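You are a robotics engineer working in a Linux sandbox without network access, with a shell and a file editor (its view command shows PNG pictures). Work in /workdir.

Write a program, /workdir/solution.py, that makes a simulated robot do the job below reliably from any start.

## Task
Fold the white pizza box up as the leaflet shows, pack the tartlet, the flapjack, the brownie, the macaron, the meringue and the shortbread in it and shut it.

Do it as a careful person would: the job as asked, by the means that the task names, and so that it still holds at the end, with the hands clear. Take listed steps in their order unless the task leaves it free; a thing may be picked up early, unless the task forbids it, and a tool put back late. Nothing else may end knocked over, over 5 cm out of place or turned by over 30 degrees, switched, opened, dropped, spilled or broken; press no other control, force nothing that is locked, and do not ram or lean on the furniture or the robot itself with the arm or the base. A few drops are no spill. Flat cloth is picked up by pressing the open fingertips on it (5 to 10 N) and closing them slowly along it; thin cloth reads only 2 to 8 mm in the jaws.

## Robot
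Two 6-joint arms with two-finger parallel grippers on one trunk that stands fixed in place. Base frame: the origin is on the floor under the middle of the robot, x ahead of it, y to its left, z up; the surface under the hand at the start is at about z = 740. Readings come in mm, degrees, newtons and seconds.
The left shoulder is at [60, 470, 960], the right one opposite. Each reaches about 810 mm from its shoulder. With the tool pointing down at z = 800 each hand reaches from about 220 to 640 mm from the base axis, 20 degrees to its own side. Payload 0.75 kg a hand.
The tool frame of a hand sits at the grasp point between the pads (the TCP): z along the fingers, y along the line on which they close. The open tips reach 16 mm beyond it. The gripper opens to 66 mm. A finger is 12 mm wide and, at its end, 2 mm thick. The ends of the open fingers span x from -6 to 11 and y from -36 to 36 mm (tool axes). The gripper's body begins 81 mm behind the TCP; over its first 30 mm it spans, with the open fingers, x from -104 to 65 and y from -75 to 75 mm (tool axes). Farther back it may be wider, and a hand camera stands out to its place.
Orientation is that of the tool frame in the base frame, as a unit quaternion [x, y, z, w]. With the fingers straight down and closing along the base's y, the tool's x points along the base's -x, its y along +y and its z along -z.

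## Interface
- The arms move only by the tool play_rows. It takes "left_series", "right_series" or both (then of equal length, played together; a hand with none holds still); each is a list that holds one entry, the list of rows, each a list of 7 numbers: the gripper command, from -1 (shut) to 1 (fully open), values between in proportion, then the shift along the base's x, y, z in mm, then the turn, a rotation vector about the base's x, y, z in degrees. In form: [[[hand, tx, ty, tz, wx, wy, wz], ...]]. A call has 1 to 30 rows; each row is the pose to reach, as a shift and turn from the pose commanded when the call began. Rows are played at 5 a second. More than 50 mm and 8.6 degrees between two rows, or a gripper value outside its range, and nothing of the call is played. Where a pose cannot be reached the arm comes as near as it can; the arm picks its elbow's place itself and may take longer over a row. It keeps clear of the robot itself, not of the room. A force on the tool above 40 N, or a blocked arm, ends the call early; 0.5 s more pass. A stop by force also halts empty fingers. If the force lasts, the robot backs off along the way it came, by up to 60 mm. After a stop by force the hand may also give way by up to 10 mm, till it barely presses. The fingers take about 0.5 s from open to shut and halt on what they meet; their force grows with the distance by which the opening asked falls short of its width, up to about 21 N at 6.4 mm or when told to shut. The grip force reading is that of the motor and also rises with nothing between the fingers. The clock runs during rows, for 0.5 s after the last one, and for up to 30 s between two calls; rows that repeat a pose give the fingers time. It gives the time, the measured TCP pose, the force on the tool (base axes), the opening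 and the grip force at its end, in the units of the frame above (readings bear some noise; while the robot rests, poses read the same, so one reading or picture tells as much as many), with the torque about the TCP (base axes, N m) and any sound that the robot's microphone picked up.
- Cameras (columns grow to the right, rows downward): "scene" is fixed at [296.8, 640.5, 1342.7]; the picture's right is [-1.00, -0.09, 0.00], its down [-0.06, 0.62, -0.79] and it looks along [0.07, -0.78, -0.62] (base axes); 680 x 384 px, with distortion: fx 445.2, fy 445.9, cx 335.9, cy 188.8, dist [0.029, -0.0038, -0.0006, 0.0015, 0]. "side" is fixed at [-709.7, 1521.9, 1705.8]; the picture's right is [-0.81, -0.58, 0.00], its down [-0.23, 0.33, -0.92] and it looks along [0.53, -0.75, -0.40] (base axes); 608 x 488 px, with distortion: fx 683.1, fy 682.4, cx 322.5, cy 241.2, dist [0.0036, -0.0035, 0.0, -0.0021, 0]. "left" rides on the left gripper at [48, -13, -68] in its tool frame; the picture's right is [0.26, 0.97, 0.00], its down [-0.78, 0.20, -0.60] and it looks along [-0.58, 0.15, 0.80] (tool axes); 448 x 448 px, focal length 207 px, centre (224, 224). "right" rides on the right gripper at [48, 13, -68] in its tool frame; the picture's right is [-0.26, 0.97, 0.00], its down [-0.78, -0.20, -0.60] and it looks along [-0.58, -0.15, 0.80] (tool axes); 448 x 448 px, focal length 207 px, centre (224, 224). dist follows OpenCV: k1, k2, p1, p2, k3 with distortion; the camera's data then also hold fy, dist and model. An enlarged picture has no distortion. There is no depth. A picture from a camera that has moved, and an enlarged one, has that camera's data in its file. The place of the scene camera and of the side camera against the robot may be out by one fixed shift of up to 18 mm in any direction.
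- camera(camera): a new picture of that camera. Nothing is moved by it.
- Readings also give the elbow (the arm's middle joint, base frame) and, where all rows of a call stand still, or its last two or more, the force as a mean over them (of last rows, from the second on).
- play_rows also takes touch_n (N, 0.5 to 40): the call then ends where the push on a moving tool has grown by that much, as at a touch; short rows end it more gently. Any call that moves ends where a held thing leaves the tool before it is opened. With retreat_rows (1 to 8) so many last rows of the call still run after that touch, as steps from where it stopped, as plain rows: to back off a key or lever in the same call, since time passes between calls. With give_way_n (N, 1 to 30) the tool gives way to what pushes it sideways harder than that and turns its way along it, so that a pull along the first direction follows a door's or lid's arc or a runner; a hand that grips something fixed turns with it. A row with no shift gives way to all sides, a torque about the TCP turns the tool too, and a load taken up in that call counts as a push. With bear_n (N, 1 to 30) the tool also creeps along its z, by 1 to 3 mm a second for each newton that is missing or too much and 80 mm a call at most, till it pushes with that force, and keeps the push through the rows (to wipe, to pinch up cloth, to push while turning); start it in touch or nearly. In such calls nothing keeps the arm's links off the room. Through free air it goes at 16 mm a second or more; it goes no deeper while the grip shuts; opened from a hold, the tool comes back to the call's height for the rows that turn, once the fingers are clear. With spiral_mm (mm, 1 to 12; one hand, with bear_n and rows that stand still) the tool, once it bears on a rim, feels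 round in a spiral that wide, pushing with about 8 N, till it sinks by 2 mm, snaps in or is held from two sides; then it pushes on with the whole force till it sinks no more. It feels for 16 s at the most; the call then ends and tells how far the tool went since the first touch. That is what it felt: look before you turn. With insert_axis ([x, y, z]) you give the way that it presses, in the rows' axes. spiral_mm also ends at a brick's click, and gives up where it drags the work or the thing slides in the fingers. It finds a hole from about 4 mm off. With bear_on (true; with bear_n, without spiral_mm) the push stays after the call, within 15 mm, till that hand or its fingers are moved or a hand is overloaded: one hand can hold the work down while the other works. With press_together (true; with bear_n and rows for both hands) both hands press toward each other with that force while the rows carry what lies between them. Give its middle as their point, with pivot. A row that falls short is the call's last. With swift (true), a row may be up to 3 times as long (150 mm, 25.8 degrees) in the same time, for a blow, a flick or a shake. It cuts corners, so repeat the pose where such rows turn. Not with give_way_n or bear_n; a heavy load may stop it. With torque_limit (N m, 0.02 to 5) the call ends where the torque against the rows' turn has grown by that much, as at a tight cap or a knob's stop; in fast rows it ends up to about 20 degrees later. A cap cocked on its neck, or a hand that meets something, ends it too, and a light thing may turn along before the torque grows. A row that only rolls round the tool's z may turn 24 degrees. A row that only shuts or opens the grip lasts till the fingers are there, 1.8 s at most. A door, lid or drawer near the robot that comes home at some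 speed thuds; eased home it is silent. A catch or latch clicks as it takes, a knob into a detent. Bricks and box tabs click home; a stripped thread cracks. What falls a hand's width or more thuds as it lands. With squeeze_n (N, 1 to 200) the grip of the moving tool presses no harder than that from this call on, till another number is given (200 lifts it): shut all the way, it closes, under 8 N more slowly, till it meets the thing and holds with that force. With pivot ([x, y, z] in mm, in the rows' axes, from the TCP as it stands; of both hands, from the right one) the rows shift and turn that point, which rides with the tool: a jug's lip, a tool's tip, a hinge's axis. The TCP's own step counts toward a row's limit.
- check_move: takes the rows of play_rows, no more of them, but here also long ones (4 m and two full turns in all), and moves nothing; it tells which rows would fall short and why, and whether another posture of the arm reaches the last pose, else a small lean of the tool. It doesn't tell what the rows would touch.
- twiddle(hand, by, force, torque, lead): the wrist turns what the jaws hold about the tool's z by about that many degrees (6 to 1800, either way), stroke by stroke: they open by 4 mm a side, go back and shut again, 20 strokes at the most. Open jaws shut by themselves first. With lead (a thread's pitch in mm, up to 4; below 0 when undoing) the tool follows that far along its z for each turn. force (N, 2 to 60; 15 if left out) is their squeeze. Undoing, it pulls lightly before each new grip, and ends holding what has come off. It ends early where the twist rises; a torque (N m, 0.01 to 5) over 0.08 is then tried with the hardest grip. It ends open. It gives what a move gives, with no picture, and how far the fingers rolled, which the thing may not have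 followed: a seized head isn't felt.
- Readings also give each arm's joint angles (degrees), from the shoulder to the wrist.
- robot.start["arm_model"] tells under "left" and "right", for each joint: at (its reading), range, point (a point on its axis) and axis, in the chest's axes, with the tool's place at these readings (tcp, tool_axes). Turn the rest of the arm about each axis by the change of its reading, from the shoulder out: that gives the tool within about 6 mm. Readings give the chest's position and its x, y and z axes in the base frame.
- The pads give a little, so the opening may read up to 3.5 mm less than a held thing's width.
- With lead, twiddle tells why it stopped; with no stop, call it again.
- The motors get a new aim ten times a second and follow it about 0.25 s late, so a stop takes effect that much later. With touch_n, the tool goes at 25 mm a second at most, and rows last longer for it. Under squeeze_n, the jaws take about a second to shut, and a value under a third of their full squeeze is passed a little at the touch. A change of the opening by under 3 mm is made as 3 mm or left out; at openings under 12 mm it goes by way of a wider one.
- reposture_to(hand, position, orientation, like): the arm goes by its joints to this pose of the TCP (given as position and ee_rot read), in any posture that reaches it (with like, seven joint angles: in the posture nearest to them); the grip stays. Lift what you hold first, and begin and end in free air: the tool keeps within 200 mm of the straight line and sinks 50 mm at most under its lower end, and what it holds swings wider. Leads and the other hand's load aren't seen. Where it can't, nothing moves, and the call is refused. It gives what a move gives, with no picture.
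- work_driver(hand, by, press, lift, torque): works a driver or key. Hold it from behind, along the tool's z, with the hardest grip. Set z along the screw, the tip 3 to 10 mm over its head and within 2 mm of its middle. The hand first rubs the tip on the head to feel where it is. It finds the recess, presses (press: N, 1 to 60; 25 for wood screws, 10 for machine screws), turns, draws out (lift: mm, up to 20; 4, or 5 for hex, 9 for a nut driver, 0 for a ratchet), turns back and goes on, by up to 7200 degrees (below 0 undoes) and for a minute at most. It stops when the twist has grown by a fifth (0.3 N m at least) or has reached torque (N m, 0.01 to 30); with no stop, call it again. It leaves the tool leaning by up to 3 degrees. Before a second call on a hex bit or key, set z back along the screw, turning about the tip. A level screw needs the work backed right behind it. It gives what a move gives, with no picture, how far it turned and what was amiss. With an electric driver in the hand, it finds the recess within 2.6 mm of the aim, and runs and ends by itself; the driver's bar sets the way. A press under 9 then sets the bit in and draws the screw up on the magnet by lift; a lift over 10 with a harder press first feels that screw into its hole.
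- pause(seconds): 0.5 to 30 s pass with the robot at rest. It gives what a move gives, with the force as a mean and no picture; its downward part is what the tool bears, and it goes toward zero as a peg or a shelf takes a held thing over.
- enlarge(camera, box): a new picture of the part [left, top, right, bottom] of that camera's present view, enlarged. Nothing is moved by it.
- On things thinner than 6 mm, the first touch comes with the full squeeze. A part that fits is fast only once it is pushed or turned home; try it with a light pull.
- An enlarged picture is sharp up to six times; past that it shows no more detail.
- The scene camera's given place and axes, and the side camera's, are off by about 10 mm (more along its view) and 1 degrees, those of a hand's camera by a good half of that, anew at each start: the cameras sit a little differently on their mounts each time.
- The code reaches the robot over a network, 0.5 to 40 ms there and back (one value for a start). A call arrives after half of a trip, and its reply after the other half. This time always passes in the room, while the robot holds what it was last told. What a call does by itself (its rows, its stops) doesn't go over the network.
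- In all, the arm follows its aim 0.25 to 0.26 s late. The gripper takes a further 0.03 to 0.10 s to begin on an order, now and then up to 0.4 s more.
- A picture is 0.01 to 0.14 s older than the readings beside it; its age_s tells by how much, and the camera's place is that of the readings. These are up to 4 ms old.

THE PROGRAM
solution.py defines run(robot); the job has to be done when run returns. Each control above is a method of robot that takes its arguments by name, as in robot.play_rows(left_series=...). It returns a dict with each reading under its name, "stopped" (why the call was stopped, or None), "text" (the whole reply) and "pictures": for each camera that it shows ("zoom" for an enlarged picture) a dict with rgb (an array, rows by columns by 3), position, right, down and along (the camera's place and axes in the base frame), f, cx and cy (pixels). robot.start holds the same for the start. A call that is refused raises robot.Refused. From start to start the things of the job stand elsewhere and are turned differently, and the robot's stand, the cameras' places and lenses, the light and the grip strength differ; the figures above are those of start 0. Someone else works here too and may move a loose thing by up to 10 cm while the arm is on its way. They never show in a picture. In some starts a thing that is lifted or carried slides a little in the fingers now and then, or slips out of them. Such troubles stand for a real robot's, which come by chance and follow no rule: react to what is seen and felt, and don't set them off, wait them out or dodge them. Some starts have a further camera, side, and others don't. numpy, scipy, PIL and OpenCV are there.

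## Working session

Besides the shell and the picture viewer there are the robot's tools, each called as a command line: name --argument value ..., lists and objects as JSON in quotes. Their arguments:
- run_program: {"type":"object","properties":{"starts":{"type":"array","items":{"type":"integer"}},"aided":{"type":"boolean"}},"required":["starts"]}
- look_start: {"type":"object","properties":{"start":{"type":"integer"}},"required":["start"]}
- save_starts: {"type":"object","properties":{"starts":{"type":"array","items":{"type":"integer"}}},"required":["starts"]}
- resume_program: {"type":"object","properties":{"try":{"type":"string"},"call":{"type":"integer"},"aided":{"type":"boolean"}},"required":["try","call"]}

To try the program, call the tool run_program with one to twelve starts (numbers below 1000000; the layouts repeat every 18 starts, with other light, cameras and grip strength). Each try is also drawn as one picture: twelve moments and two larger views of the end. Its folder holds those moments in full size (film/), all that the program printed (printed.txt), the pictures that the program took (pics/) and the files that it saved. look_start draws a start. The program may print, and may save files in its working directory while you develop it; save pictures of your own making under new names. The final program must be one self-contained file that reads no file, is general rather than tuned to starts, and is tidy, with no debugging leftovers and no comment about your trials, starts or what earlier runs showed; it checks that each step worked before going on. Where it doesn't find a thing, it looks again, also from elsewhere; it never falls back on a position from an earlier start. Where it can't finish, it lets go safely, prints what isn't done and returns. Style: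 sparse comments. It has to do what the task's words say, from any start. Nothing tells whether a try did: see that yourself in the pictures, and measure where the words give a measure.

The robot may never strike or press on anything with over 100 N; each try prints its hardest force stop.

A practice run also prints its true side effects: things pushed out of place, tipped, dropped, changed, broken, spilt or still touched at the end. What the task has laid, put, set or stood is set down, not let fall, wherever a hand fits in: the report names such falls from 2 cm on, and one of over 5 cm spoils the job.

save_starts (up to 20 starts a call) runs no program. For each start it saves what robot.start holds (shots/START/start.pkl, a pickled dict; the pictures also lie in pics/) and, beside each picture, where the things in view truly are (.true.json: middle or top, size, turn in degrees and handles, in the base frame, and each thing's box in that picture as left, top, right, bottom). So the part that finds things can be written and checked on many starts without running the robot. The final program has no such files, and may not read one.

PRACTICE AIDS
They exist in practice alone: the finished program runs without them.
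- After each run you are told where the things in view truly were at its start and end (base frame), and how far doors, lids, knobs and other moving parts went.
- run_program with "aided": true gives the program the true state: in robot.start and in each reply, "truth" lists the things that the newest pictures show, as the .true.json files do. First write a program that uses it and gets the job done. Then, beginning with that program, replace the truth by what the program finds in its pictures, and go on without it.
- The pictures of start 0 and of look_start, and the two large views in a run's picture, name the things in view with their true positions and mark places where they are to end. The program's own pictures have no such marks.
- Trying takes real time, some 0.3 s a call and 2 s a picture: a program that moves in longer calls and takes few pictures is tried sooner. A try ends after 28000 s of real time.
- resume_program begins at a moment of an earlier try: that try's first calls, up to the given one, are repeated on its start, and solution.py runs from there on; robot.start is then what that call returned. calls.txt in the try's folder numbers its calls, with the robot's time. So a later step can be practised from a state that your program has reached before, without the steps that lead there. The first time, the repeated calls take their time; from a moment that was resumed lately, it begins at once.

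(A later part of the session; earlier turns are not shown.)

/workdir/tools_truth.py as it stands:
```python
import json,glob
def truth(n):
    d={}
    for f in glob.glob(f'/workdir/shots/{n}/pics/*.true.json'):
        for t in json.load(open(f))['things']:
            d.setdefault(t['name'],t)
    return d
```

```bash
cd /workdir; python3 -c "
from tools_truth import *
names=set()
for n in range(18):
    d=truth(n); names|=set(d)
    b=d['white pizza box']; t=d.get('small baking tray',{'centre':0,'size':0,'yaw':0})
    print(n,'box',b['centre'],b['size'],b['yaw'],'tray',t['centre'],t['size'],t['yaw'])
print(sorted(names))
import numpy as np
for n in (2,13,9,3):
    d=truth(n); b=d['white pizza box']; c=np.array(b['centre']); a=np.radians(b['yaw']); R=np.array([[np.cos(a),-np.sin(a),0],[np.sin(a),np.cos(a),0],[0,0,1]])
    print(n)
    for k,t in d.items():
        if 'pivot' in t: print('  ',k[16:],'c',(R.T@(t['centre']-c)).round(0),'piv',(R.T@(t['pivot']-c)).round(0),'ax',(R.T@t['axis']).round(1),'h',[(R.T@(h-c)).round(0) for h in t.get('handles',[])],t['now'],t['shut_open'])
        elif 'pizza' not in k: print('  ',k,t['centre'],t.get('size'),t.get('yaw'))
"
```

```text
0 box [452.0, -228.0, 741.0] [203.0, 213.0, 3.0] -175.0 tray [490.0, 171.0, 744.0] [175.0, 270.0, 8.0] -118.0
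1 box [383.0, -206.0, 741.0] [203.0, 213.0, 3.0] 178.0 tray [419.0, 187.0, 744.0] [175.0, 270.0, 8.0] -63.0
2 box [505.0, -363.0, 741.0] [203.0, 213.0, 3.0] 153.0 tray [562.0, 88.0, 744.0] [175.0, 270.0, 8.0] 124.0
3 box [457.0, -161.0, 741.0] [203.0, 213.0, 3.0] 172.0 tray [593.0, 199.0, 744.0] [175.0, 270.0, 8.0] 80.0
4 box [428.0, -202.0, 741.0] [203.0, 213.0, 3.0] -169.0 tray [338.0, 160.0, 744.0] [175.0, 270.0, 8.0] -179.0
5 box [308.0, -118.0, 741.0] [203.0, 213.0, 3.0] -174.0 tray [495.0, 194.0, 744.0] [175.0, 270.0, 8.0] -117.0
6 box [337.0, -252.0, 741.0] [203.0, 213.0, 3.0] -171.0 tray [494.0, 83.0, 744.0] [175.0, 270.0, 8.0] 77.0
7 box [376.0, -209.0, 741.0] [203.0, 213.0, 3.0] -160.0 tray [414.0, 173.0, 744.0] [175.0, 270.0, 8.0] -158.0
8 box [348.0, -148.0, 741.0] [203.0, 213.0, 3.0] 179.0 tray 0 0 0
9 box [438.0, -298.0, 741.0] [203.0, 213.0, 3.0] -166.0 tray [436.0, 89.0, 744.0] [175.0, 270.0, 8.0] 104.0
10 box [267.0, -233.0, 741.0] [203.0, 213.0, 3.0] 173.0 tray [445.0, 75.0, 744.0] [175.0, 270.0, 8.0] 23.0
11 box [422.0, -127.0, 741.0] [203.0, 213.0, 3.0] -170.0 tray [413.0, 284.0, 744.0] [175.0, 270.0, 8.0] -20.0
12 box [354.0, -193.0, 741.0] [203.0, 213.0, 3.0] 177.0 tray [515.0, 163.0, 744.0] [175.0, 270.0, 8.0] 167.0
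13 box [361.0, -262.0, 741.0] [203.0, 213.0, 3.0] 168.0 tray [441.0, 140.0, 744.0] [175.0, 270.0, 8.0] 98.0
14 box [384.0, -169.0, 741.0] [203.0, 213.0, 3.0] -176.0 tray [374.0, 190.0, 744.0] [175.0, 270.0, 8.0] 10.0
15 box [341.0, -198.0, 741.0] [203.0, 213.0, 3.0] 168.0 tray [510.0, 157.0, 744.0] [175.0, 270.0, 8.0] -177.0
16 box [380.0, -226.0, 741.0] [203.0, 213.0, 3.0] -178.0 tray [377.0, 150.0, 744.0] [175.0, 270.0, 8.0] 168.0
17 box [414.0, -131.0, 741.0] [203.0, 213.0, 3.0] 170.0 tray [551.0, 225.0, 744.0] [175.0, 270.0, 8.0] 42.0
['brownie', 'flapjack', 'macaron', 'meringue', 'shortbread', 'small baking tray', 'tartlet', 'white pizza box', 'white pizza box back wall', 'white pizza box front wall', 'white pizza box inner wall', 'white pizza box inside', 'white pizza box left back ear', 'white pizza box left front ear', 'white pizza box left side', 'white pizza box right back ear', 'white pizza box right front ear', 'white pizza box right side', 'white pizza box wall top']
2
   tartlet [656.0, 103.0, 753.0] [50.0, 50.0, 18.0] 128.0
   flapjack [610.0, 171.0, 753.0] [60.0, 32.0, 18.0] -148.0
   brownie [585.0, 54.0, 754.0] [44.0, 44.0, 20.0] 119.0
   macaron [539.0, 122.0, 754.0] [42.0, 42.0, 21.0] 131.0
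   meringue [514.0, 6.0, 754.0] [44.0, 44.0, 21.0] -143.0
   shortbread [468.0, 74.0, 752.0] [66.0, 26.0, 16.0] -150.0
   right front ear c [ 127. -132.    0.] piv [ 127. -102.    0.] ax [-1. -0.  0.] h [array([ 122., -154.,    0.])] -0.0 [90.0, 0.0]
   right side c [126.   0.   0.] piv [102.   0.   0.] ax [ 0. -1.  0.] h [] 0.0 [90.0, 0.0]
   small baking tray [562.0, 88.0, 744.0] [175.0, 270.0, 8.0] 124.0
   right back ear c [124. 131.   0.] piv [126. 103.   0.] ax [1. 0. 0.] h [array([120., 151.,   0.])] 0.0 [90.0, 0.0]
   front wall c [   1. -131.    0.] piv [   1. -107.    0.] ax [-1. -0.  0.] h [] -0.0 [90.0, 0.0]
   wall top c [   1. -159.    0.] piv [   2. -155.    0.] ax [-1. -0.  0.] h [] 0.0 [90.0, 0.0]
   inner wall c [   1. -186.    0.] piv [   2. -162.    0.] ax [-1. -0.  0.] h [array([   2., -201.,    0.])] 0.0 [90.0, 0.0]
13
   tartlet [532.0, 112.0, 753.0] [50.0, 50.0, 18.0] 102.0
   flapjack [520.0, 193.0, 753.0] [60.0, 32.0, 18.0] -174.0
   brownie [447.0, 100.0, 754.0] [44.0, 44.0, 20.0] 93.0
   macaron [435.0, 181.0, 754.0] [42.0, 42.0, 21.0] 105.0
   meringue [362.0, 87.0, 754.0] [44.0, 44.0, 21.0] -169.0
   shortbread [350.0, 168.0, 752.0] [66.0, 26.0, 16.0] -176.0
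   front wall c [   0. -131.    0.] piv [   0. -106.    0.] ax [-1.  0.  0.] h [] -0.0 [90.0, 0.0]
   wall top c [  -0. -158.    0.] piv [   0. -154.    0.] ax [-1.  0.  0.] h [] 0.0 [90.0, 0.0]
   small baking tray [441.0, 140.0, 744.0] [175.0, 270.0, 8.0] 98.0
   inner wall c [   0. -185.    0.] piv [   1. -161.    0.] ax [-1.  0.  0.] h [array([   1., -200.,    0.])] 0.0 [90.0, 0.0]
   right front ear c [ 125. -133.    0.] piv [ 126. -103.    0.] ax [-1.  0.  0.] h [array([ 122., -155.,    0.])] -0.0 [90.0, 0.0]
   left front ear c [-125. -132.    0.] piv [-126. -104.    0.] ax [-1.  0.  0.] h [array([-115., -155.,    0.])] -0.0 [90.0, 0.0]
   right side c [126.   0.   0.] piv [102.   0.   0.] ax [-0. -1.  0.] h [] 0.0 [90.0, 0.0]
   left side c [-126.   -0.    0.] piv [-101.   -0.    0.] ax [0. 1. 0.] h [] 0.0 [90.0, 0.0]
9
   tartlet [529.0, 70.0, 753.0] [50.0, 50.0, 18.0] 108.0
   flapjack [510.0, 149.0, 753.0] [60.0, 32.0, 18.0] -168.0
   brownie [446.0, 49.0, 754.0] [44.0, 44.0, 20.0] 99.0
   macaron [426.0, 128.0, 754.0] [42.0, 42.0, 21.0] 111.0
   meringue [363.0, 28.0, 754.0] [44.0, 44.0, 21.0] -163.0
   shortbread [343.0, 107.0, 752.0] [66.0, 26.0, 16.0] -170.0
   inner wall c [   0. -186.    0.] piv [  -0. -162.    0.] ax [-1.  0.  0.] h [array([  -1., -201.,    0.])] 0.0 [90.0, 0.0]
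   wall top c [  -0. -159.    0.] piv [  -0. -154.    0.] ax [-1.  0.  0.] h [] 0.0 [90.0, 0.0]
   right front ear c [ 125. -133.    0.] piv [ 127. -104.    0.] ax [-1.  0.  0.] h [array([ 121., -156.,    0.])] -0.0 [90.0, 0.0]
   front wall c [   0. -131.    0.] piv [   0. -107.    0.] ax [-1.  0.  0.] h [] -0.0 [90.0, 0.0]
   small baking tray [436.0, 89.0, 744.0] [175.0, 270.0, 8.0] 104.0
   right side c [126.  -0.   0.] piv [102.  -1.   0.] ax [-0. -1.  0.] h [] 0.0 [90.0, 0.0]
   left front ear c [-126. -133.    0.] piv [-127. -103.    0.] ax [-1.  0.  0.] h [array([-116., -156.,    0.])] -0.0 [90.0, 0.0]
   left side c [-126.    0.    0.] piv [-101.   -1.    0.] ax [0. 1. 0.] h [] 0.0 [90.0, 0.0]
3
   tartlet [670.0, 144.0, 753.0] [50.0, 50.0, 18.0] 84.0
   flapjack [684.0, 225.0, 753.0] [60.0, 32.0, 18.0] 168.0
   brownie [586.0, 159.0, 754.0] [44.0, 44.0, 20.0] 75.0
   macaron [599.0, 240.0, 754.0] [42.0, 42.0, 21.0] 87.0
   meringue [501.0, 173.0, 754.0] [44.0, 44.0, 21.0] 173.0
   shortbread [515.0, 254.0, 752.0] [66.0, 26.0, 16.0] 166.0
   right front ear c [ 126. -133.    0.] piv [ 126. -104.    0.] ax [-1.  0.  0.] h [array([ 121., -156.,    0.])] -0.0 [90.0, 0.0]
   right side c [125.  -1.   0.] piv [101.   0.   0.] ax [-0. -1.  0.] h [] 0.0 [90.0, 0.0]
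   inner wall c [  -0. -186.    0.] piv [  -1. -162.    0.] ax [-1.  0.  0.] h [array([  -0., -201.,    0.])] 0.0 [90.0, 0.0]
   small baking tray [593.0, 199.0, 744.0] [175.0, 270.0, 8.0] 80.0
   front wall c [   0. -131.    0.] piv [  -0. -107.    0.] ax [-1.  0.  0.] h [] -0.0 [90.0, 0.0]
   wall top c [   0. -159.    0.] piv [  -0. -155.    0.] ax [-1.  0.  0.] h [] 0.0 [90.0, 0.0]
   right back ear c [125. 130.   0.] piv [126. 103.   0.] ax [ 1. -0.  0.] h [array([121., 150.,   0.])] 0.0 [90.0, 0.0]
   back wall c [ -0. 130.   0.] piv [  0. 106.   0.] ax [ 1. -0.  0.] h [] -0.0 [90.0, 0.0]
```

```bash
cd /workdir; cat > solution.py <<'E'
import numpy as np, pickle
from PIL import Image
def run(robot):
    print(dir(robot))
    s=robot.start
    print(s.get('truth'))
    r=robot.enlarge(camera='right',box=[125,245,325,400]); print(r['text'])
    r=robot.enlarge(camera='right',box=[200,300,325,400]); print(r['text'])
    r=robot.enlarge(camera='scene',box=[70,0,270,200]); print(r['text'])
    print({k:v for k,v in r['pictures']['zoom'].items() if k!='rgb'}, r['pictures']['zoom']['rgb'].shape)
    r=robot.play_rows(right_series=[[[1,i*15,-i*4,0,0,-i*4,0] for i in range(1,9)]]); print(r['text']); print(r.keys(), r['pictures'].keys())
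    r=robot.camera(camera='right'); print(r['text'])
    r=robot.enlarge(camera='right',box=[100,100,340,340]); print(r['text'])
E
```

```text
(no output)
```

run_program --starts '[0]' --aided true

```text
start 0: the program ran to its end; ended at 2 s after 6 calls; force stops 0; side effects: none; picture: runs/002_start0/film.png
truly, at the start (base frame, mm): white pizza box middle [452.0, -228.0, 741.0], turned -175.0 degrees; tartlet middle [434.0, 248.0, 753.0], turned -114.0 degrees; white pizza box inside top [452.0, -230.0, 743.0], turned -175.0 degrees; flapjack middle [395.0, 176.0, 753.0], turned -30.0 degrees; brownie middle [510.0, 208.0, 754.0], turned -123.0 degrees; macaron middle [471.0, 135.0, 754.0], turned -111.0 degrees; meringue middle [586.0, 167.0, 754.0], turned -25.0 degrees; shortbread middle [547.0, 95.0, 752.0], turned -32.0 degrees; white pizza box right front ear middle [315.0, -108.0, 741.0], turned to -0.0 degrees (shut 90.0, open 0.0); white pizza box right side middle [327.0, -240.0, 741.0], turned to 0.0 degrees (shut 90.0, open 0.0); white pizza box front wall middle [440.0, -98.0, 741.0], turned to -0.0 degrees (shut 90.0, open 0.0); small baking tray middle [490.0, 171.0, 744.0], turned -118.0 degrees; white pizza box wall top middle [437.0, -70.0, 741.0], turned to 0.0 degrees (shut 90.0, open 0.0); white pizza box inner wall middle [435.0, -44.0, 741.0], turned to 0.0 degrees (shut 90.0, open 0.0); white pizza box right back ear middle [339.0, -369.0, 741.0], turned to 0.0 degrees (shut 90.0, open 0.0); white pizza box left front ear middle [564.0, -84.0, 741.0], turned to -0.0 degrees (shut 90.0, open 0.0)
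truly, at the end (base frame, mm): white pizza box middle [452.0, -228.0, 741.0], turned -175.0 degrees; tartlet middle [434.0, 248.0, 753.0], turned -114.0 degrees; white pizza box inside top [452.0, -230.0, 743.0], turned -175.0 degrees; flapjack middle [395.0, 176.0, 753.0], turned -30.0 degrees; brownie middle [510.0, 208.0, 754.0], turned -123.0 degrees; macaron middle [471.0, 135.0, 754.0], turned -111.0 degrees; meringue middle [586.0, 167.0, 754.0], turned -25.0 degrees; shortbread middle [547.0, 95.0, 752.0], turned -32.0 degrees; white pizza box front wall middle [440.0, -98.0, 741.0], turned to -0.0 degrees (shut 90.0, open 0.0); white pizza box wall top middle [437.0, -70.0, 741.0], turned to 0.0 degrees (shut 90.0, open 0.0); white pizza box inner wall middle [435.0, -44.0, 741.0], turned to 0.0 degrees (shut 90.0, open 0.0); small baking tray middle [490.0, 171.0, 744.0], turned -118.0 degrees; white pizza box right front ear middle [315.0, -108.0, 741.0], turned to -0.0 degrees (shut 90.0, open 0.0); white pizza box right side middle [327.0, -240.0, 741.0], turned to 0.0 degrees (shut 90.0, open 0.0); white pizza box left front ear middle [564.0, -84.0, 741.0], turned to -0.0 degrees (shut 90.0, open 0.0); white pizza box left side middle [577.0, -216.0, 741.0], turned to 0.0 degrees (shut 90.0, open 0.0)
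truly, parts that move: white pizza box right front ear turns from 90 (shut) to 0 (open) degrees: -0 at the start, -0 to -0 on the way, -0 at the end; white pizza box right side turns from 90 (shut) to 0 (open) degrees: 0 at the start, 0 to 0 on the way, 0 at the end; white pizza box front wall turns from 90 (shut) to 0 (open) degrees: -0 at the start, -0 to -0 on the way, -0 at the end; white pizza box wall top turns from 90 (shut) to 0 (open) degrees: 0 at the start, 0 to 0 on the way, 0 at the end; white pizza box inner wall turns from 90 (shut) to 0 (open) degrees: 0 at the start, 0 to 0 on the way, 0 at the end; white pizza box right back ear turns from 90 (shut) to 0 (open) degrees: 0 at the start, 0 to 0 on the way, 0 at the end; white pizza box left front ear turns from 90 (shut) to 0 (open) degrees: -0 at the start, -0 to -0 on the way, -0 at the end; white pizza box left side turns from 90 (shut) to 0 (open) degrees: 0 at the start, 0 to 0 on the way, 0 at the end
40.0, 748.0]}, {'name': 'white pizza box wall top', 'centre': [437.0, -70.0, 741.0], 'moves': 'turns', 'axis': [1.0, 0.09, 0.0], 'pivot': [437.0, -74.0, 741.0], 'now': 0.0, 'shut_open': [90.0, 0.0]}, {'name': 'white pizza box inner wall', 'centre': [435.0, -44.0, 741.0], 'handles': [[433.0, -28.0, 741.0]], 'moves': 'turns', 'axis': [1.0, 0.09, 0.0], 'pivot': [437.0, -67.0, 741.0], 'now': 0.0, 'shut_open': [90.0, 0.0]}, {'name': 'white pizza box right back ear', 'centre': [339.0, -369.0, 741.0], 'handles': [[346.0, -389.0, 741.0]], 'moves': 'turns', 'axis': [-1.0, -0.09, 0.0], 'pivot': [336.0, -343.0, 741.0], 'now': 0.0, 'shut_open': [90.0, 0.0]}, {'name': 'white pizza box left front ear', 'centre': [564.0, -84.0, 741.0], 'handles': [[553.0, -62.0, 741.0]], 'moves': 'turns', 'axis': [1.0, 0.09, 0.0], 'pivot':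 [568.0, -113.0, 741.0], 'now': -0.0, 'shut_open': [90.0, 0.0]}]
2.24 times; it has an f, cx and cy of its own
3.58 times; it has an f, cx and cy of its own
1.94 times; it has an f, cx and cy of its own
{'position': array([ 296.8,  640.5, 1342.7]), 'right': array([-0.9956, -0.0941,  0.    ]), 'down': array([-0.0582,  0.6159, -0.7857]), 'along': array([ 0.0739, -0.7822, -0.6187]), 'f': 863.0, 'cx': 659.5, 'cy': 363.1, 'age_s': 0.018} (385, 680, 3)
time: 2.3
left_position: [323.6, 141.4, 1008.1]
left_ee_rot: [0.002, 1.0, 0.011, -0.009]
left_ft_force: [-0.8, 0.9, -0.2]
left_torque: [-0.01, -0.04, 0.06]
left_width: 65.9
left_finger_force: 0.0
left_joint angles: [51.2, 13.6, 0.0, 82.2, 0.1, 85.8, 51.0]
left_elbow: [140.1, 370.0, 1237.8]
right_position: [438.9, -173.9, 1024.5]
right_ee_rot: [-0.009, 0.965, -0.009, 0.262]
right_ft_force: [2.5, 2.8, 1.0]
right_torque: [0.0, 0.06, 0.0]
right_width: 65.9
right_finger_force: 0.1
right_joint angles: [47.1, 10.2, 0.0, 89.0, -25.4, 62.1, 54.2]
right_elbow: [135.9, -388.0, 1245.0]
right joints allow a turn about the tool's z of: [120.0, -230.0]
chest position: [-0.0, 0.1, 960.0]
chest axes: [[1.0, 0.0, 0.0], [0.0, 1.0, 0.0], [0.0, 0.0, 1.0]]
dict_keys(['stopped', 'text', 'time', 'left_position', 'left_ee_rot', 'left_ft_force', 'left_torque', 'left_width', 'left_finger_force', 'left_joint angles', 'left_elbow', 'right_position', 'right_ee_rot', 'right_ft_force', 'right_torque', 'right_width', 'right_finger_force', 'right_joint angles', 'right_elbow', "right joints allow a turn about the tool's z of", 'chest position', 'chest axes', 'truth', 'pictures']) dict_keys([])
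taken
1.87 times; it has an f, cx and cy of its own
```

```bash
cd /workdir; ls -R runs/002_start0; cat runs/002_start0/calls.txt
```

```text
runs/002_start0:
calls.txt
film
film.png
pics
printed.txt
solution.py

runs/002_start0/film:
00_0s.png
01_0s.png
02_0s.png
03_0s.png
04_0s.png
05_0s.png
06_2s.png
07_2s.png
08_2s.png
09_2s.png
10_2s.png
11_2s.png

runs/002_start0/pics:
000_left.json
000_left.png
000_right.json
000_right.png
000_scene.json
000_scene.png
000_side.json
000_side.png
001_zoom.json
001_zoom.png
002_zoom.json
002_zoom.png
003_zoom.json
003_zoom.png
005_right.json
005_right.png
006_zoom.json
006_zoom.png
1 0.1 s enlarge
2 0.1 s enlarge
3 0.1 s enlarge
4 2.3 s play_rows
5 2.3 s camera
6 2.4 s enlarge
```

View /workdir/runs/002_start0/film.png

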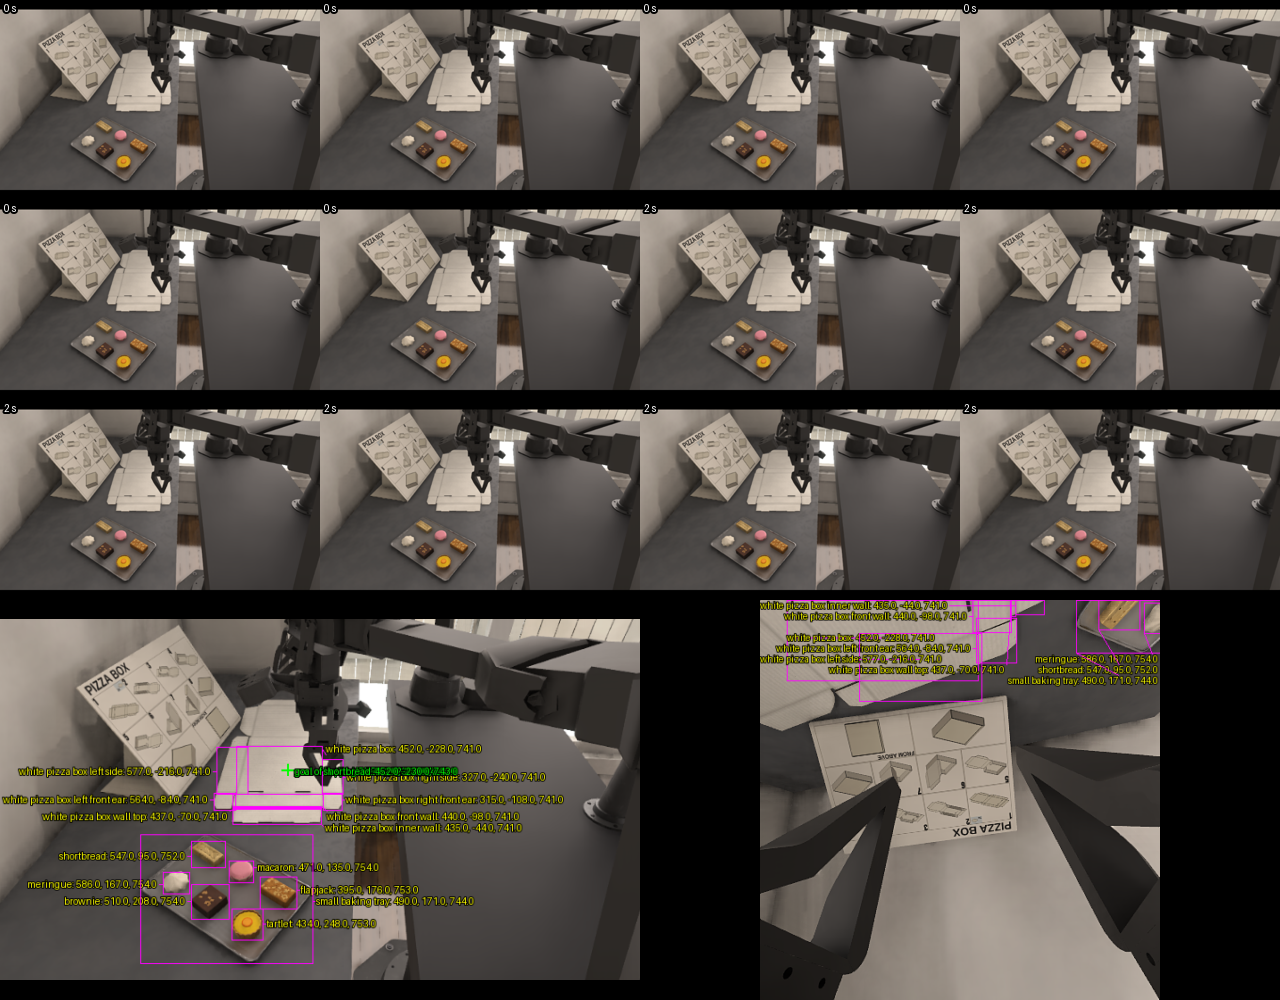

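```bash
cd /workdir; cat > solution.py <<'E'
import numpy as np, pickle
from PIL import Image
def run(robot):
    r=robot.play_rows(right_series=[[[1,i*15,-i*10,-i*5,0,0,0] for i in range(1,9)]]); print(r['text']);
    r=robot.camera(camera='right'); print(r['text'])
    for x in (130,180,230,280):
        for y in (250,300,350):
            pass
    r=robot.enlarge(camera='right',box=[130,230,350,448])
    for b in ([75,20,145,100],[130,10,200,80],[160,30,260,130],[100,80,180,150],[150,70,230,140],[165,100,255,180]):
        r=robot.enlarge(camera='scene',box=b)
E
```

```text
(no output)
```

run_program --starts '[0]'

```text
start 0: the program ran to its end; ended at 2 s after 9 calls; force stops 0; side effects: none; picture: runs/003_start0/film.png
truly, at the start (base frame, mm): white pizza box middle [452.0, -228.0, 741.0], turned -175.0 degrees; tartlet middle [434.0, 248.0, 753.0], turned -114.0 degrees; white pizza box inside top [452.0, -230.0, 743.0], turned -175.0 degrees; flapjack middle [395.0, 176.0, 753.0], turned -30.0 degrees; brownie middle [510.0, 208.0, 754.0], turned -123.0 degrees; macaron middle [471.0, 135.0, 754.0], turned -111.0 degrees; meringue middle [586.0, 167.0, 754.0], turned -25.0 degrees; shortbread middle [547.0, 95.0, 752.0], turned -32.0 degrees; white pizza box right front ear middle [315.0, -108.0, 741.0], turned to -0.0 degrees (shut 90.0, open 0.0); white pizza box right side middle [327.0, -240.0, 741.0], turned to 0.0 degrees (shut 90.0, open 0.0); white pizza box front wall middle [440.0, -98.0, 741.0], turned to -0.0 degrees (shut 90.0, open 0.0); small baking tray middle [490.0, 171.0, 744.0], turned -118.0 degrees; white pizza box wall top middle [437.0, -70.0, 741.0], turned to 0.0 degrees (shut 90.0, open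 0.0); white pizza box inner wall middle [435.0, -44.0, 741.0], turned to 0.0 degrees (shut 90.0, open 0.0); white pizza box right back ear middle [339.0, -369.0, 741.0], turned to 0.0 degrees (shut 90.0, open 0.0); white pizza box left front ear middle [564.0, -84.0, 741.0], turned to -0.0 degrees (shut 90.0, open 0.0)
truly, at the end (base frame, mm): white pizza box middle [452.0, -228.0, 741.0], turned -175.0 degrees; tartlet middle [434.0, 248.0, 753.0], turned -114.0 degrees; white pizza box inside top [452.0, -230.0, 743.0], turned -175.0 degrees; flapjack middle [395.0, 176.0, 753.0], turned -30.0 degrees; brownie middle [510.0, 208.0, 754.0], turned -123.0 degrees; macaron middle [471.0, 135.0, 754.0], turned -111.0 degrees; meringue middle [586.0, 167.0, 754.0], turned -25.0 degrees; shortbread middle [547.0, 95.0, 752.0], turned -32.0 degrees; white pizza box right side middle [327.0, -240.0, 741.0], turned to 0.0 degrees (shut 90.0, open 0.0); white pizza box front wall middle [440.0, -98.0, 741.0], turned to -0.0 degrees (shut 90.0, open 0.0); white pizza box back wall middle [464.0, -358.0, 741.0], turned to -0.0 degrees (shut 90.0, open 0.0); white pizza box left side middle [577.0, -216.0, 741.0], turned to 0.0 degrees (shut 90.0, open 0.0); white pizza box wall top middle [437.0, -70.0, 741.0], turned to 0.0 degrees (shut 90.0, open 0.0); white pizza box right front ear middle [315.0, -108.0, 741.0], turned to -0.0 degrees (shut 90.0, open 0.0); white pizza box right back ear middle [339.0, -369.0, 741.0], turned to 0.0 degrees (shut 90.0, open 0.0); white pizza box inner wall middle [435.0, -44.0, 741.0], turned to 0.0 degrees (shut 90.0, open 0.0)
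truly, parts that move: white pizza box right front ear turns from 90 (shut) to 0 (open) degrees: -0 at the start, -0 to -0 on the way, -0 at the end; white pizza box right side turns from 90 (shut) to 0 (open) degrees: 0 at the start, 0 to 0 on the way, 0 at the end; white pizza box front wall turns from 90 (shut) to 0 (open) degrees: -0 at the start, -0 to -0 on the way, -0 at the end; white pizza box wall top turns from 90 (shut) to 0 (open) degrees: 0 at the start, 0 to 0 on the way, 0 at the end; white pizza box inner wall turns from 90 (shut) to 0 (open) degrees: 0 at the start, 0 to 0 on the way, 0 at the end; white pizza box right back ear turns from 90 (shut) to 0 (open) degrees: 0 at the start, 0 to 0 on the way, 0 at the end; white pizza box left front ear turns from 90 (shut) to 0 (open) degrees: -0 at the start, -0 to -0 on the way, -0 at the end; white pizza box back wall turns from 90 (shut) to 0 (open) degrees: -0 at the start, -0 to -0 on the way, -0 at the end
time: 2.1
left_position: [323.6, 141.4, 1008.1]
left_ee_rot: [0.002, 1.0, 0.011, -0.009]
left_ft_force: [-0.8, 0.9, -0.2]
left_torque: [-0.01, -0.04, 0.06]
left_width: 65.9
left_finger_force: 0.0
left_joint angles: [51.2, 13.6, 0.0, 82.2, 0.1, 85.8, 51.0]
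left_elbow: [140.1, 370.0, 1237.8]
right_position: [435.8, -227.2, 991.0]
right_ee_rot: [0.0, 1.0, -0.007, -0.01]
right_ft_force: [-3.2, -2.1, -0.5]
right_torque: [0.0, 0.05, -0.04]
right_width: 65.9
right_finger_force: 0.1
right_joint angles: [32.9, 19.0, 0.0, 77.4, 0.0, 85.1, 32.8]
right_elbow: [188.9, -386.0, 1224.0]
right joints allow a turn about the tool's z of: [140.0, -200.0]
chest position: [-0.0, 0.1, 960.0]
chest axes: [[1.0, 0.0, 0.0], [0.0, 1.0, 0.0], [0.0, 0.0, 1.0]]
taken
```

```bash
cd /workdir; python3 -c "
from PIL import Image
import glob
fs=sorted(glob.glob('runs/003_start0/pics/*zoom.png'))
print(fs)
a=Image.open(fs[0]).rotate(180).resize((896,896),Image.LANCZOS); a.save('v/leaf0.png')
W=Image.new('RGB',(680*2,385*3))
for i,f in enumerate(fs[1:]): W.paste(Image.open(f),((i%2)*680,(i//2)*385))
W.save('v/leaf1.png')
"
```

```text
['runs/003_start0/pics/003_zoom.png', 'runs/003_start0/pics/004_zoom.png', 'runs/003_start0/pics/005_zoom.png', 'runs/003_start0/pics/006_zoom.png', 'runs/003_start0/pics/007_zoom.png', 'runs/003_start0/pics/008_zoom.png', 'runs/003_start0/pics/009_zoom.png']
```

View /workdir/v/leaf0.png

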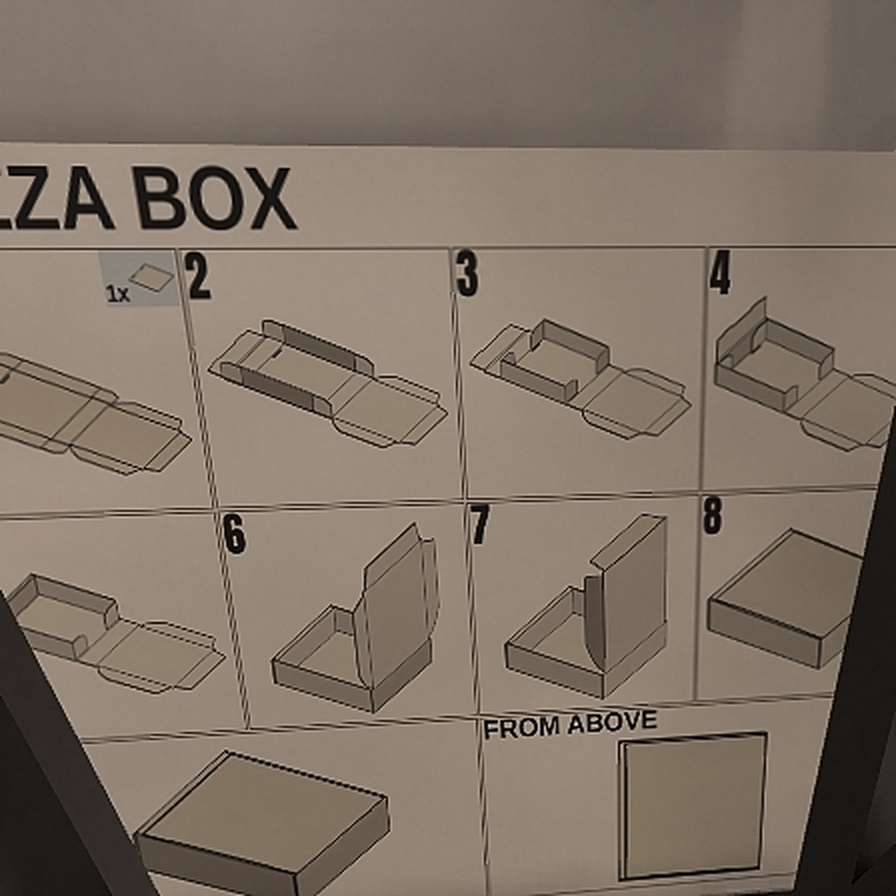

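View /workdir/v/leaf1.png

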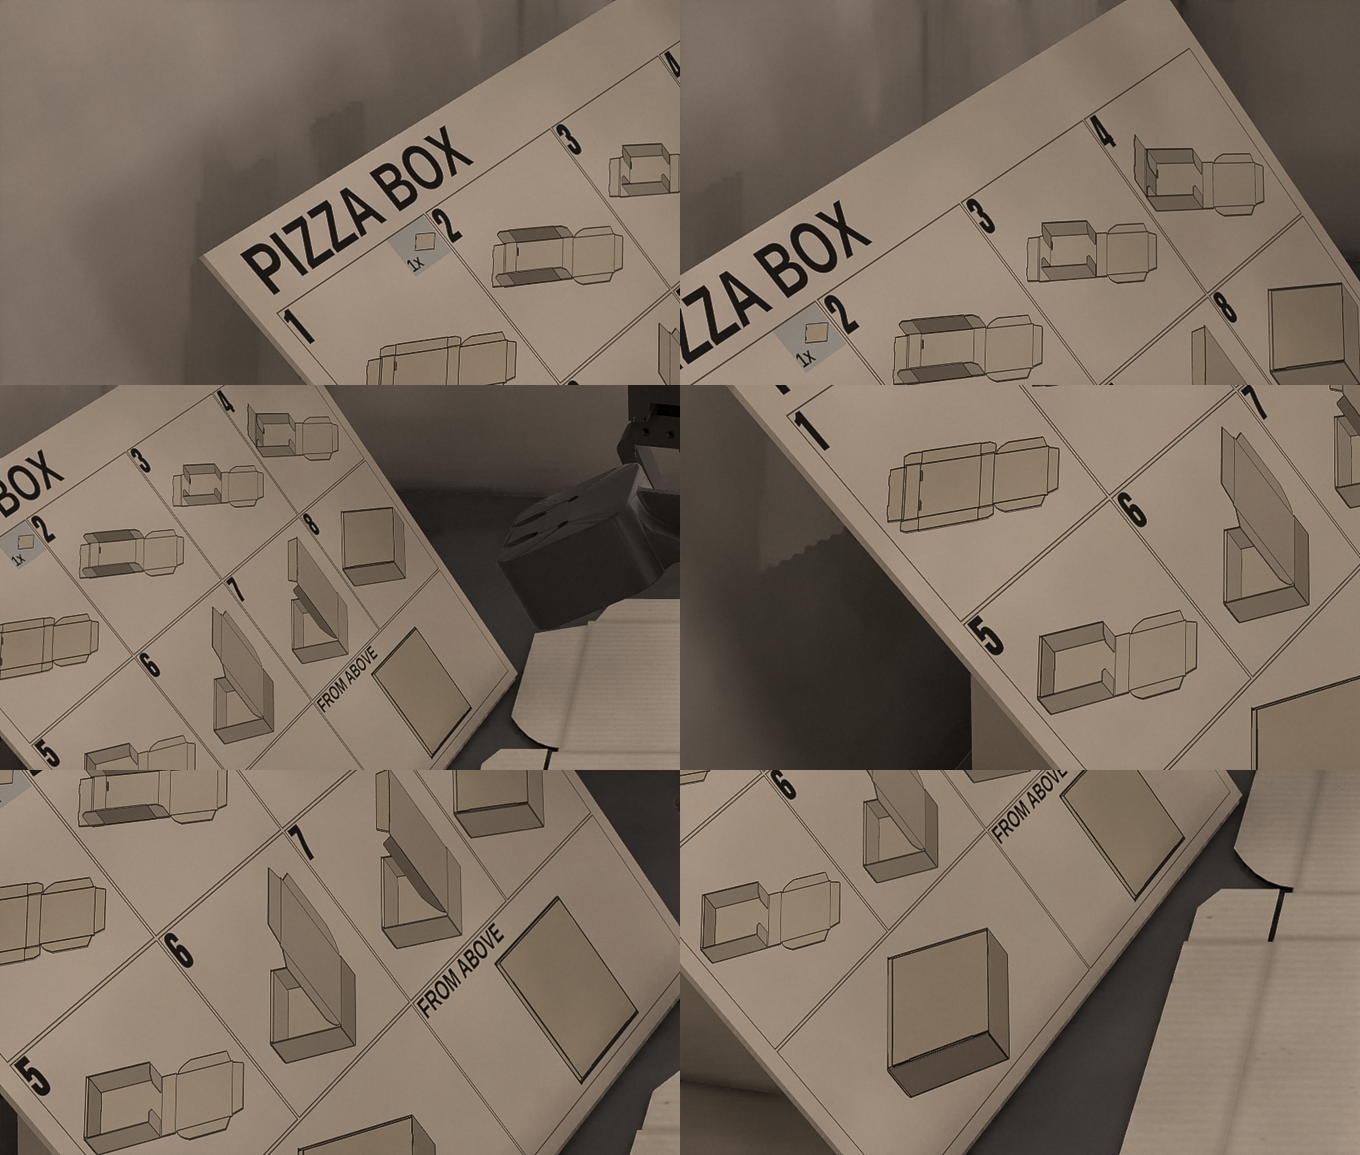

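```bash
cd /workdir; python3 -m pip list 2>/dev/null; which gcc g++ cc; python3 -c "import cv2,scipy,numpy;print(cv2.__version__,scipy.__version__,numpy.__version__)"
cat > rect.py <<'E'
import numpy as np, cv2, pickle
def proj(p,P):
    d=P-np.array(p['position']); x=d@np.array(p['right']); y=d@np.array(p['down']); z=d@np.array(p['along'])
    z=np.where(z<1,1e-3,z); x=x/z;y=y/z
    if 'dist' in p:
        k1,k2,p1,p2,k3=p['dist']; r=np.minimum(x*x+y*y,3); s=1+k1*r+k2*r*r+k3*r**3
        x,y=x*s+2*p1*x*y+p2*(r+2*x*x),y*s+p1*(r+2*y*y)+2*p2*x*y
    return np.stack([p['f']*x+p['cx'],p.get('fy',p['f'])*y+p['cy']],-1)
def top(p,z=741,xr=(0,900),yr=(-800,500),s=0.5):
    xs=np.arange(xr[1],xr[0],-1/s); ys=np.arange(yr[1],yr[0],-1/s)
    X,Y=np.meshgrid(xs,ys,indexing='ij'); uv=proj(p,np.stack([X,Y,0*X+z],-1)).astype(np.float32)
    return cv2.remap(p['rgb'],uv[...,0],uv[...,1],cv2.INTER_LINEAR)
E
python3 -c "
from rect import *
from PIL import Image
W=Image.new('RGB',(650*3,450*3))
for i,n in enumerate([2,3,5,7,9,10,13,15,17]):
    s=pickle.load(open(f'shots/{n}/start.pkl','rb'))
    im=top(s['pictures']['scene']).copy()
    for x in range(0,900,100): cv2.line(im,(0,(900-x)//2),(12,(900-x)//2),(255,255,0),1); cv2.putText(im,str(x),(14,(900-x)//2),0,0.35,(255,255,0))
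    for y in range(-800,500,100): cv2.line(im,((500-y)//2,0),((500-y)//2,12),(255,255,0),1); cv2.putText(im,str(y),((500-y)//2,22),0,0.35,(255,255,0))
    cv2.putText(im,str(n),(600,440),0,0.8,(0,255,0))
    W.paste(Image.fromarray(im),((i%3)*650,(i//3)*450))
W.save('v/tops.png')
"
```

```text
4.12.0 1.16.1 2.3.5which: no gcc in (/usr/local/sbin:/usr/local/bin:/usr/sbin:/usr/bin:/sbin:/bin)
which: no g++ in (/usr/local/sbin:/usr/local/bin:/usr/sbin:/usr/bin:/sbin:/bin)
which: no cc in (/usr/local/sbin:/usr/local/bin:/usr/sbin:/usr/bin:/sbin:/bin)
```

View /workdir/v/tops.png

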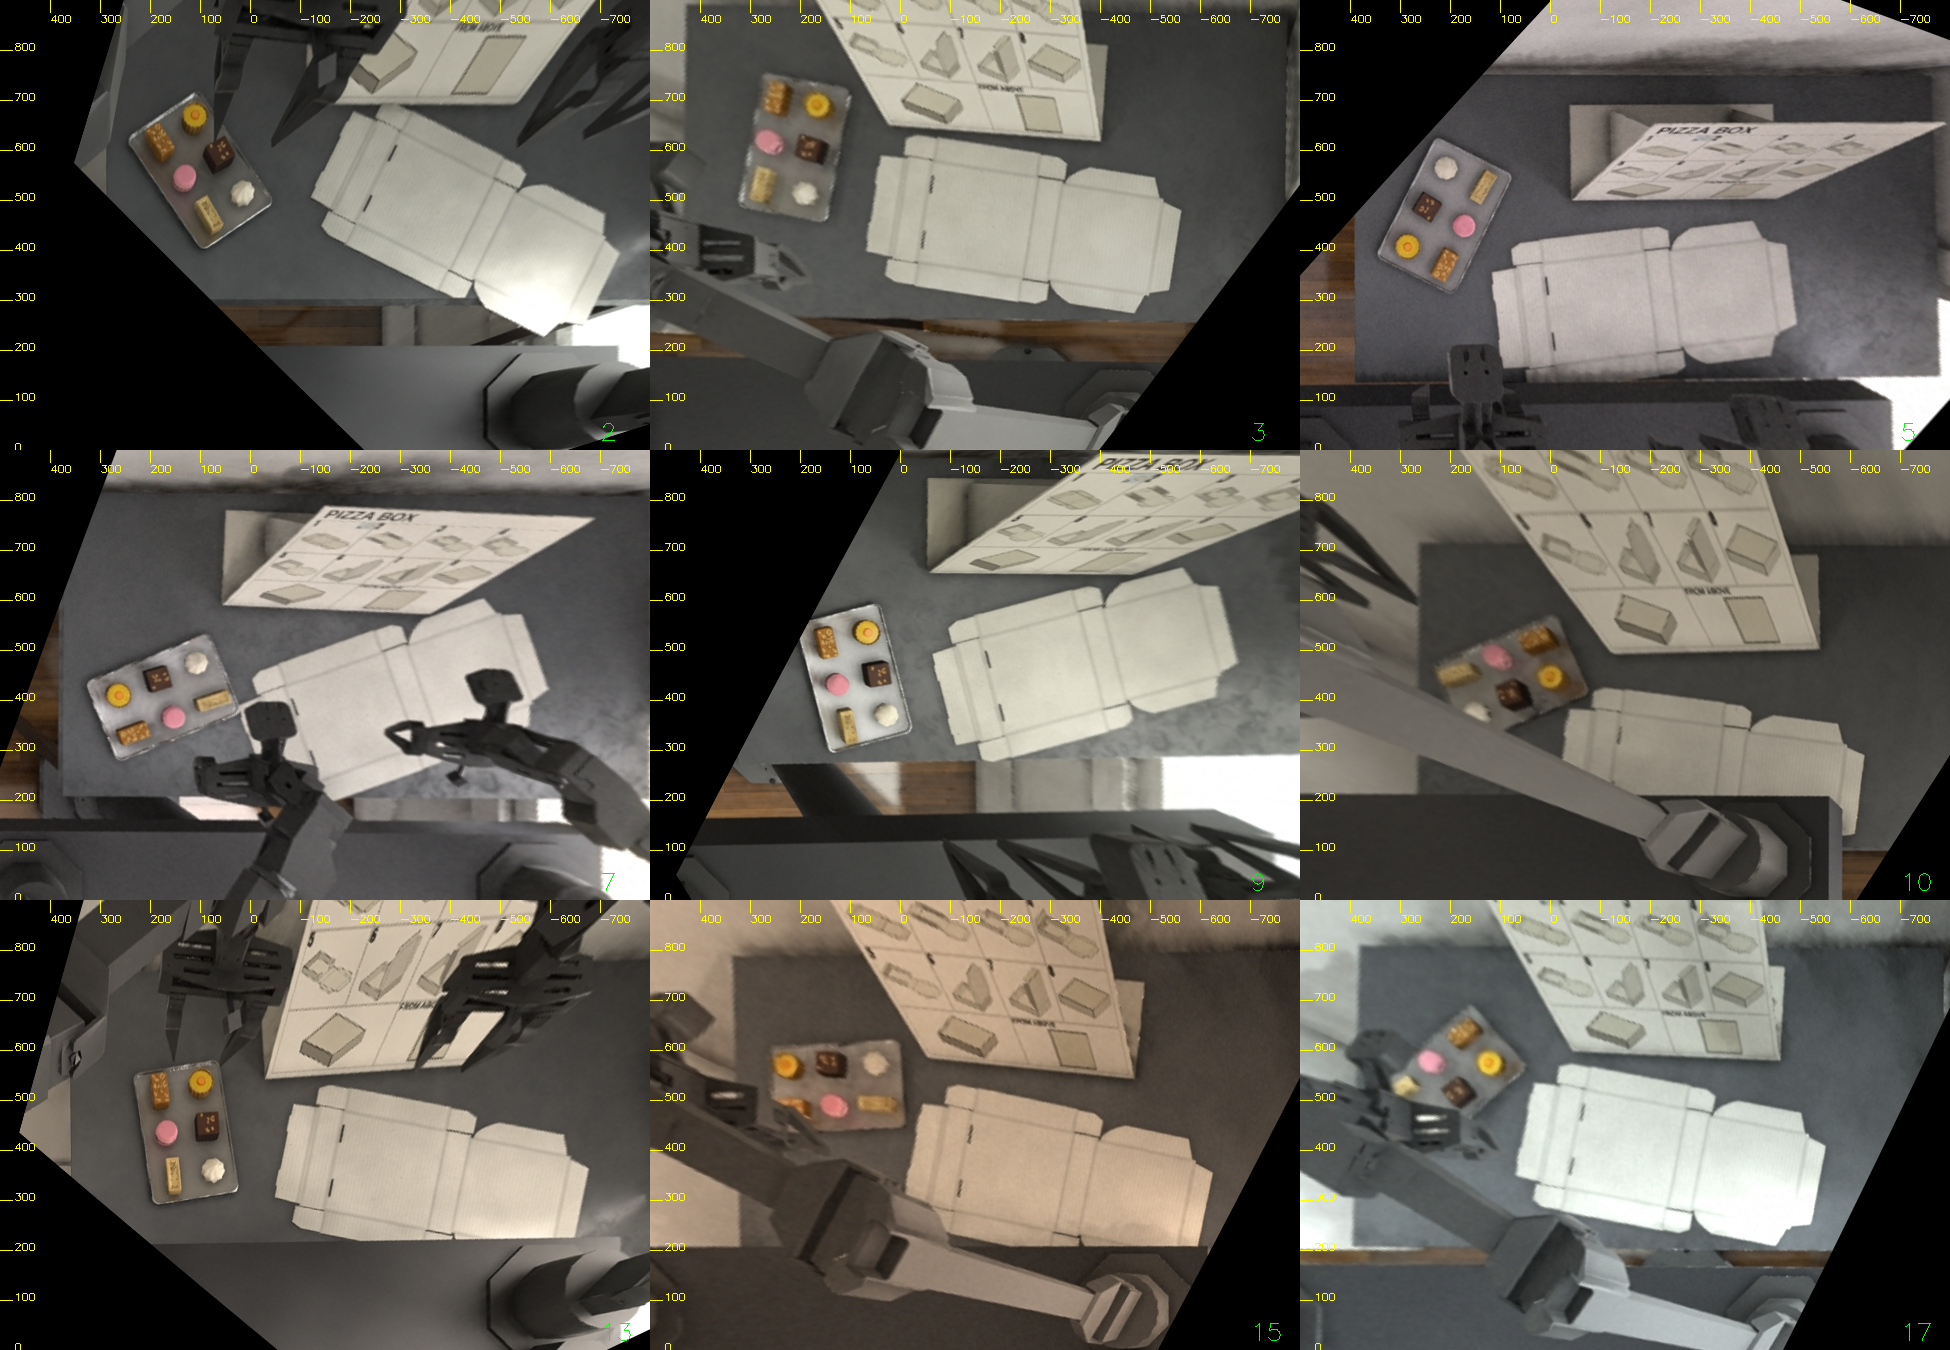

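```bash
cd /workdir; cat > solution.py <<'E'
import numpy as np, pickle, time
def proj(p,P):
    d=np.array(P)-np.array(p['position']); x=d@np.array(p['right']); y=d@np.array(p['down']); z=d@np.array(p['along'])
    return np.array([p['f']*x/z+p['cx'],p['f']*y/z+p['cy']])
def run(robot):
    s=robot.start['pictures']['scene']
    def z(P,h,cam='scene'):
        p=robot.start['pictures'][cam]
        u,v=proj(p,P); H,W=p['rgb'].shape[:2]; w=h*W/H
        return robot.enlarge(camera=cam,box=[int(max(0,u-w)),int(max(0,v-h)),int(min(W,u+w)),int(min(H,v+h))])
    z([308,-220,741],125)
    z([300,-20,741],60)
    z([315,-230,741],60)
    z([330,-420,741],60)
    z(np.array(robot.start['right_position'])+[0,0,70],45)
    z(np.array(robot.start['right_position'])+[0,0,70],45,'side')
    z(np.array(robot.start['left_position'])+[0,0,70],45,'side')
    r=robot.play_rows(right_series=[[[-1,0,0,0,0,0,i*8.5] for i in range(1,8)]],left_series=[[[1,0,0,0,0,0,-i*5] for i in range(1,8)]]); print(r['text'])
    z(np.array(robot.start['right_position'])+[0,0,70],45,'side')
    z(np.array(robot.start['left_position'])+[0,0,70],45,'side')
    robot.camera(camera='right')
    robot.camera(camera='left')
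E
```

```text
(no output)
```

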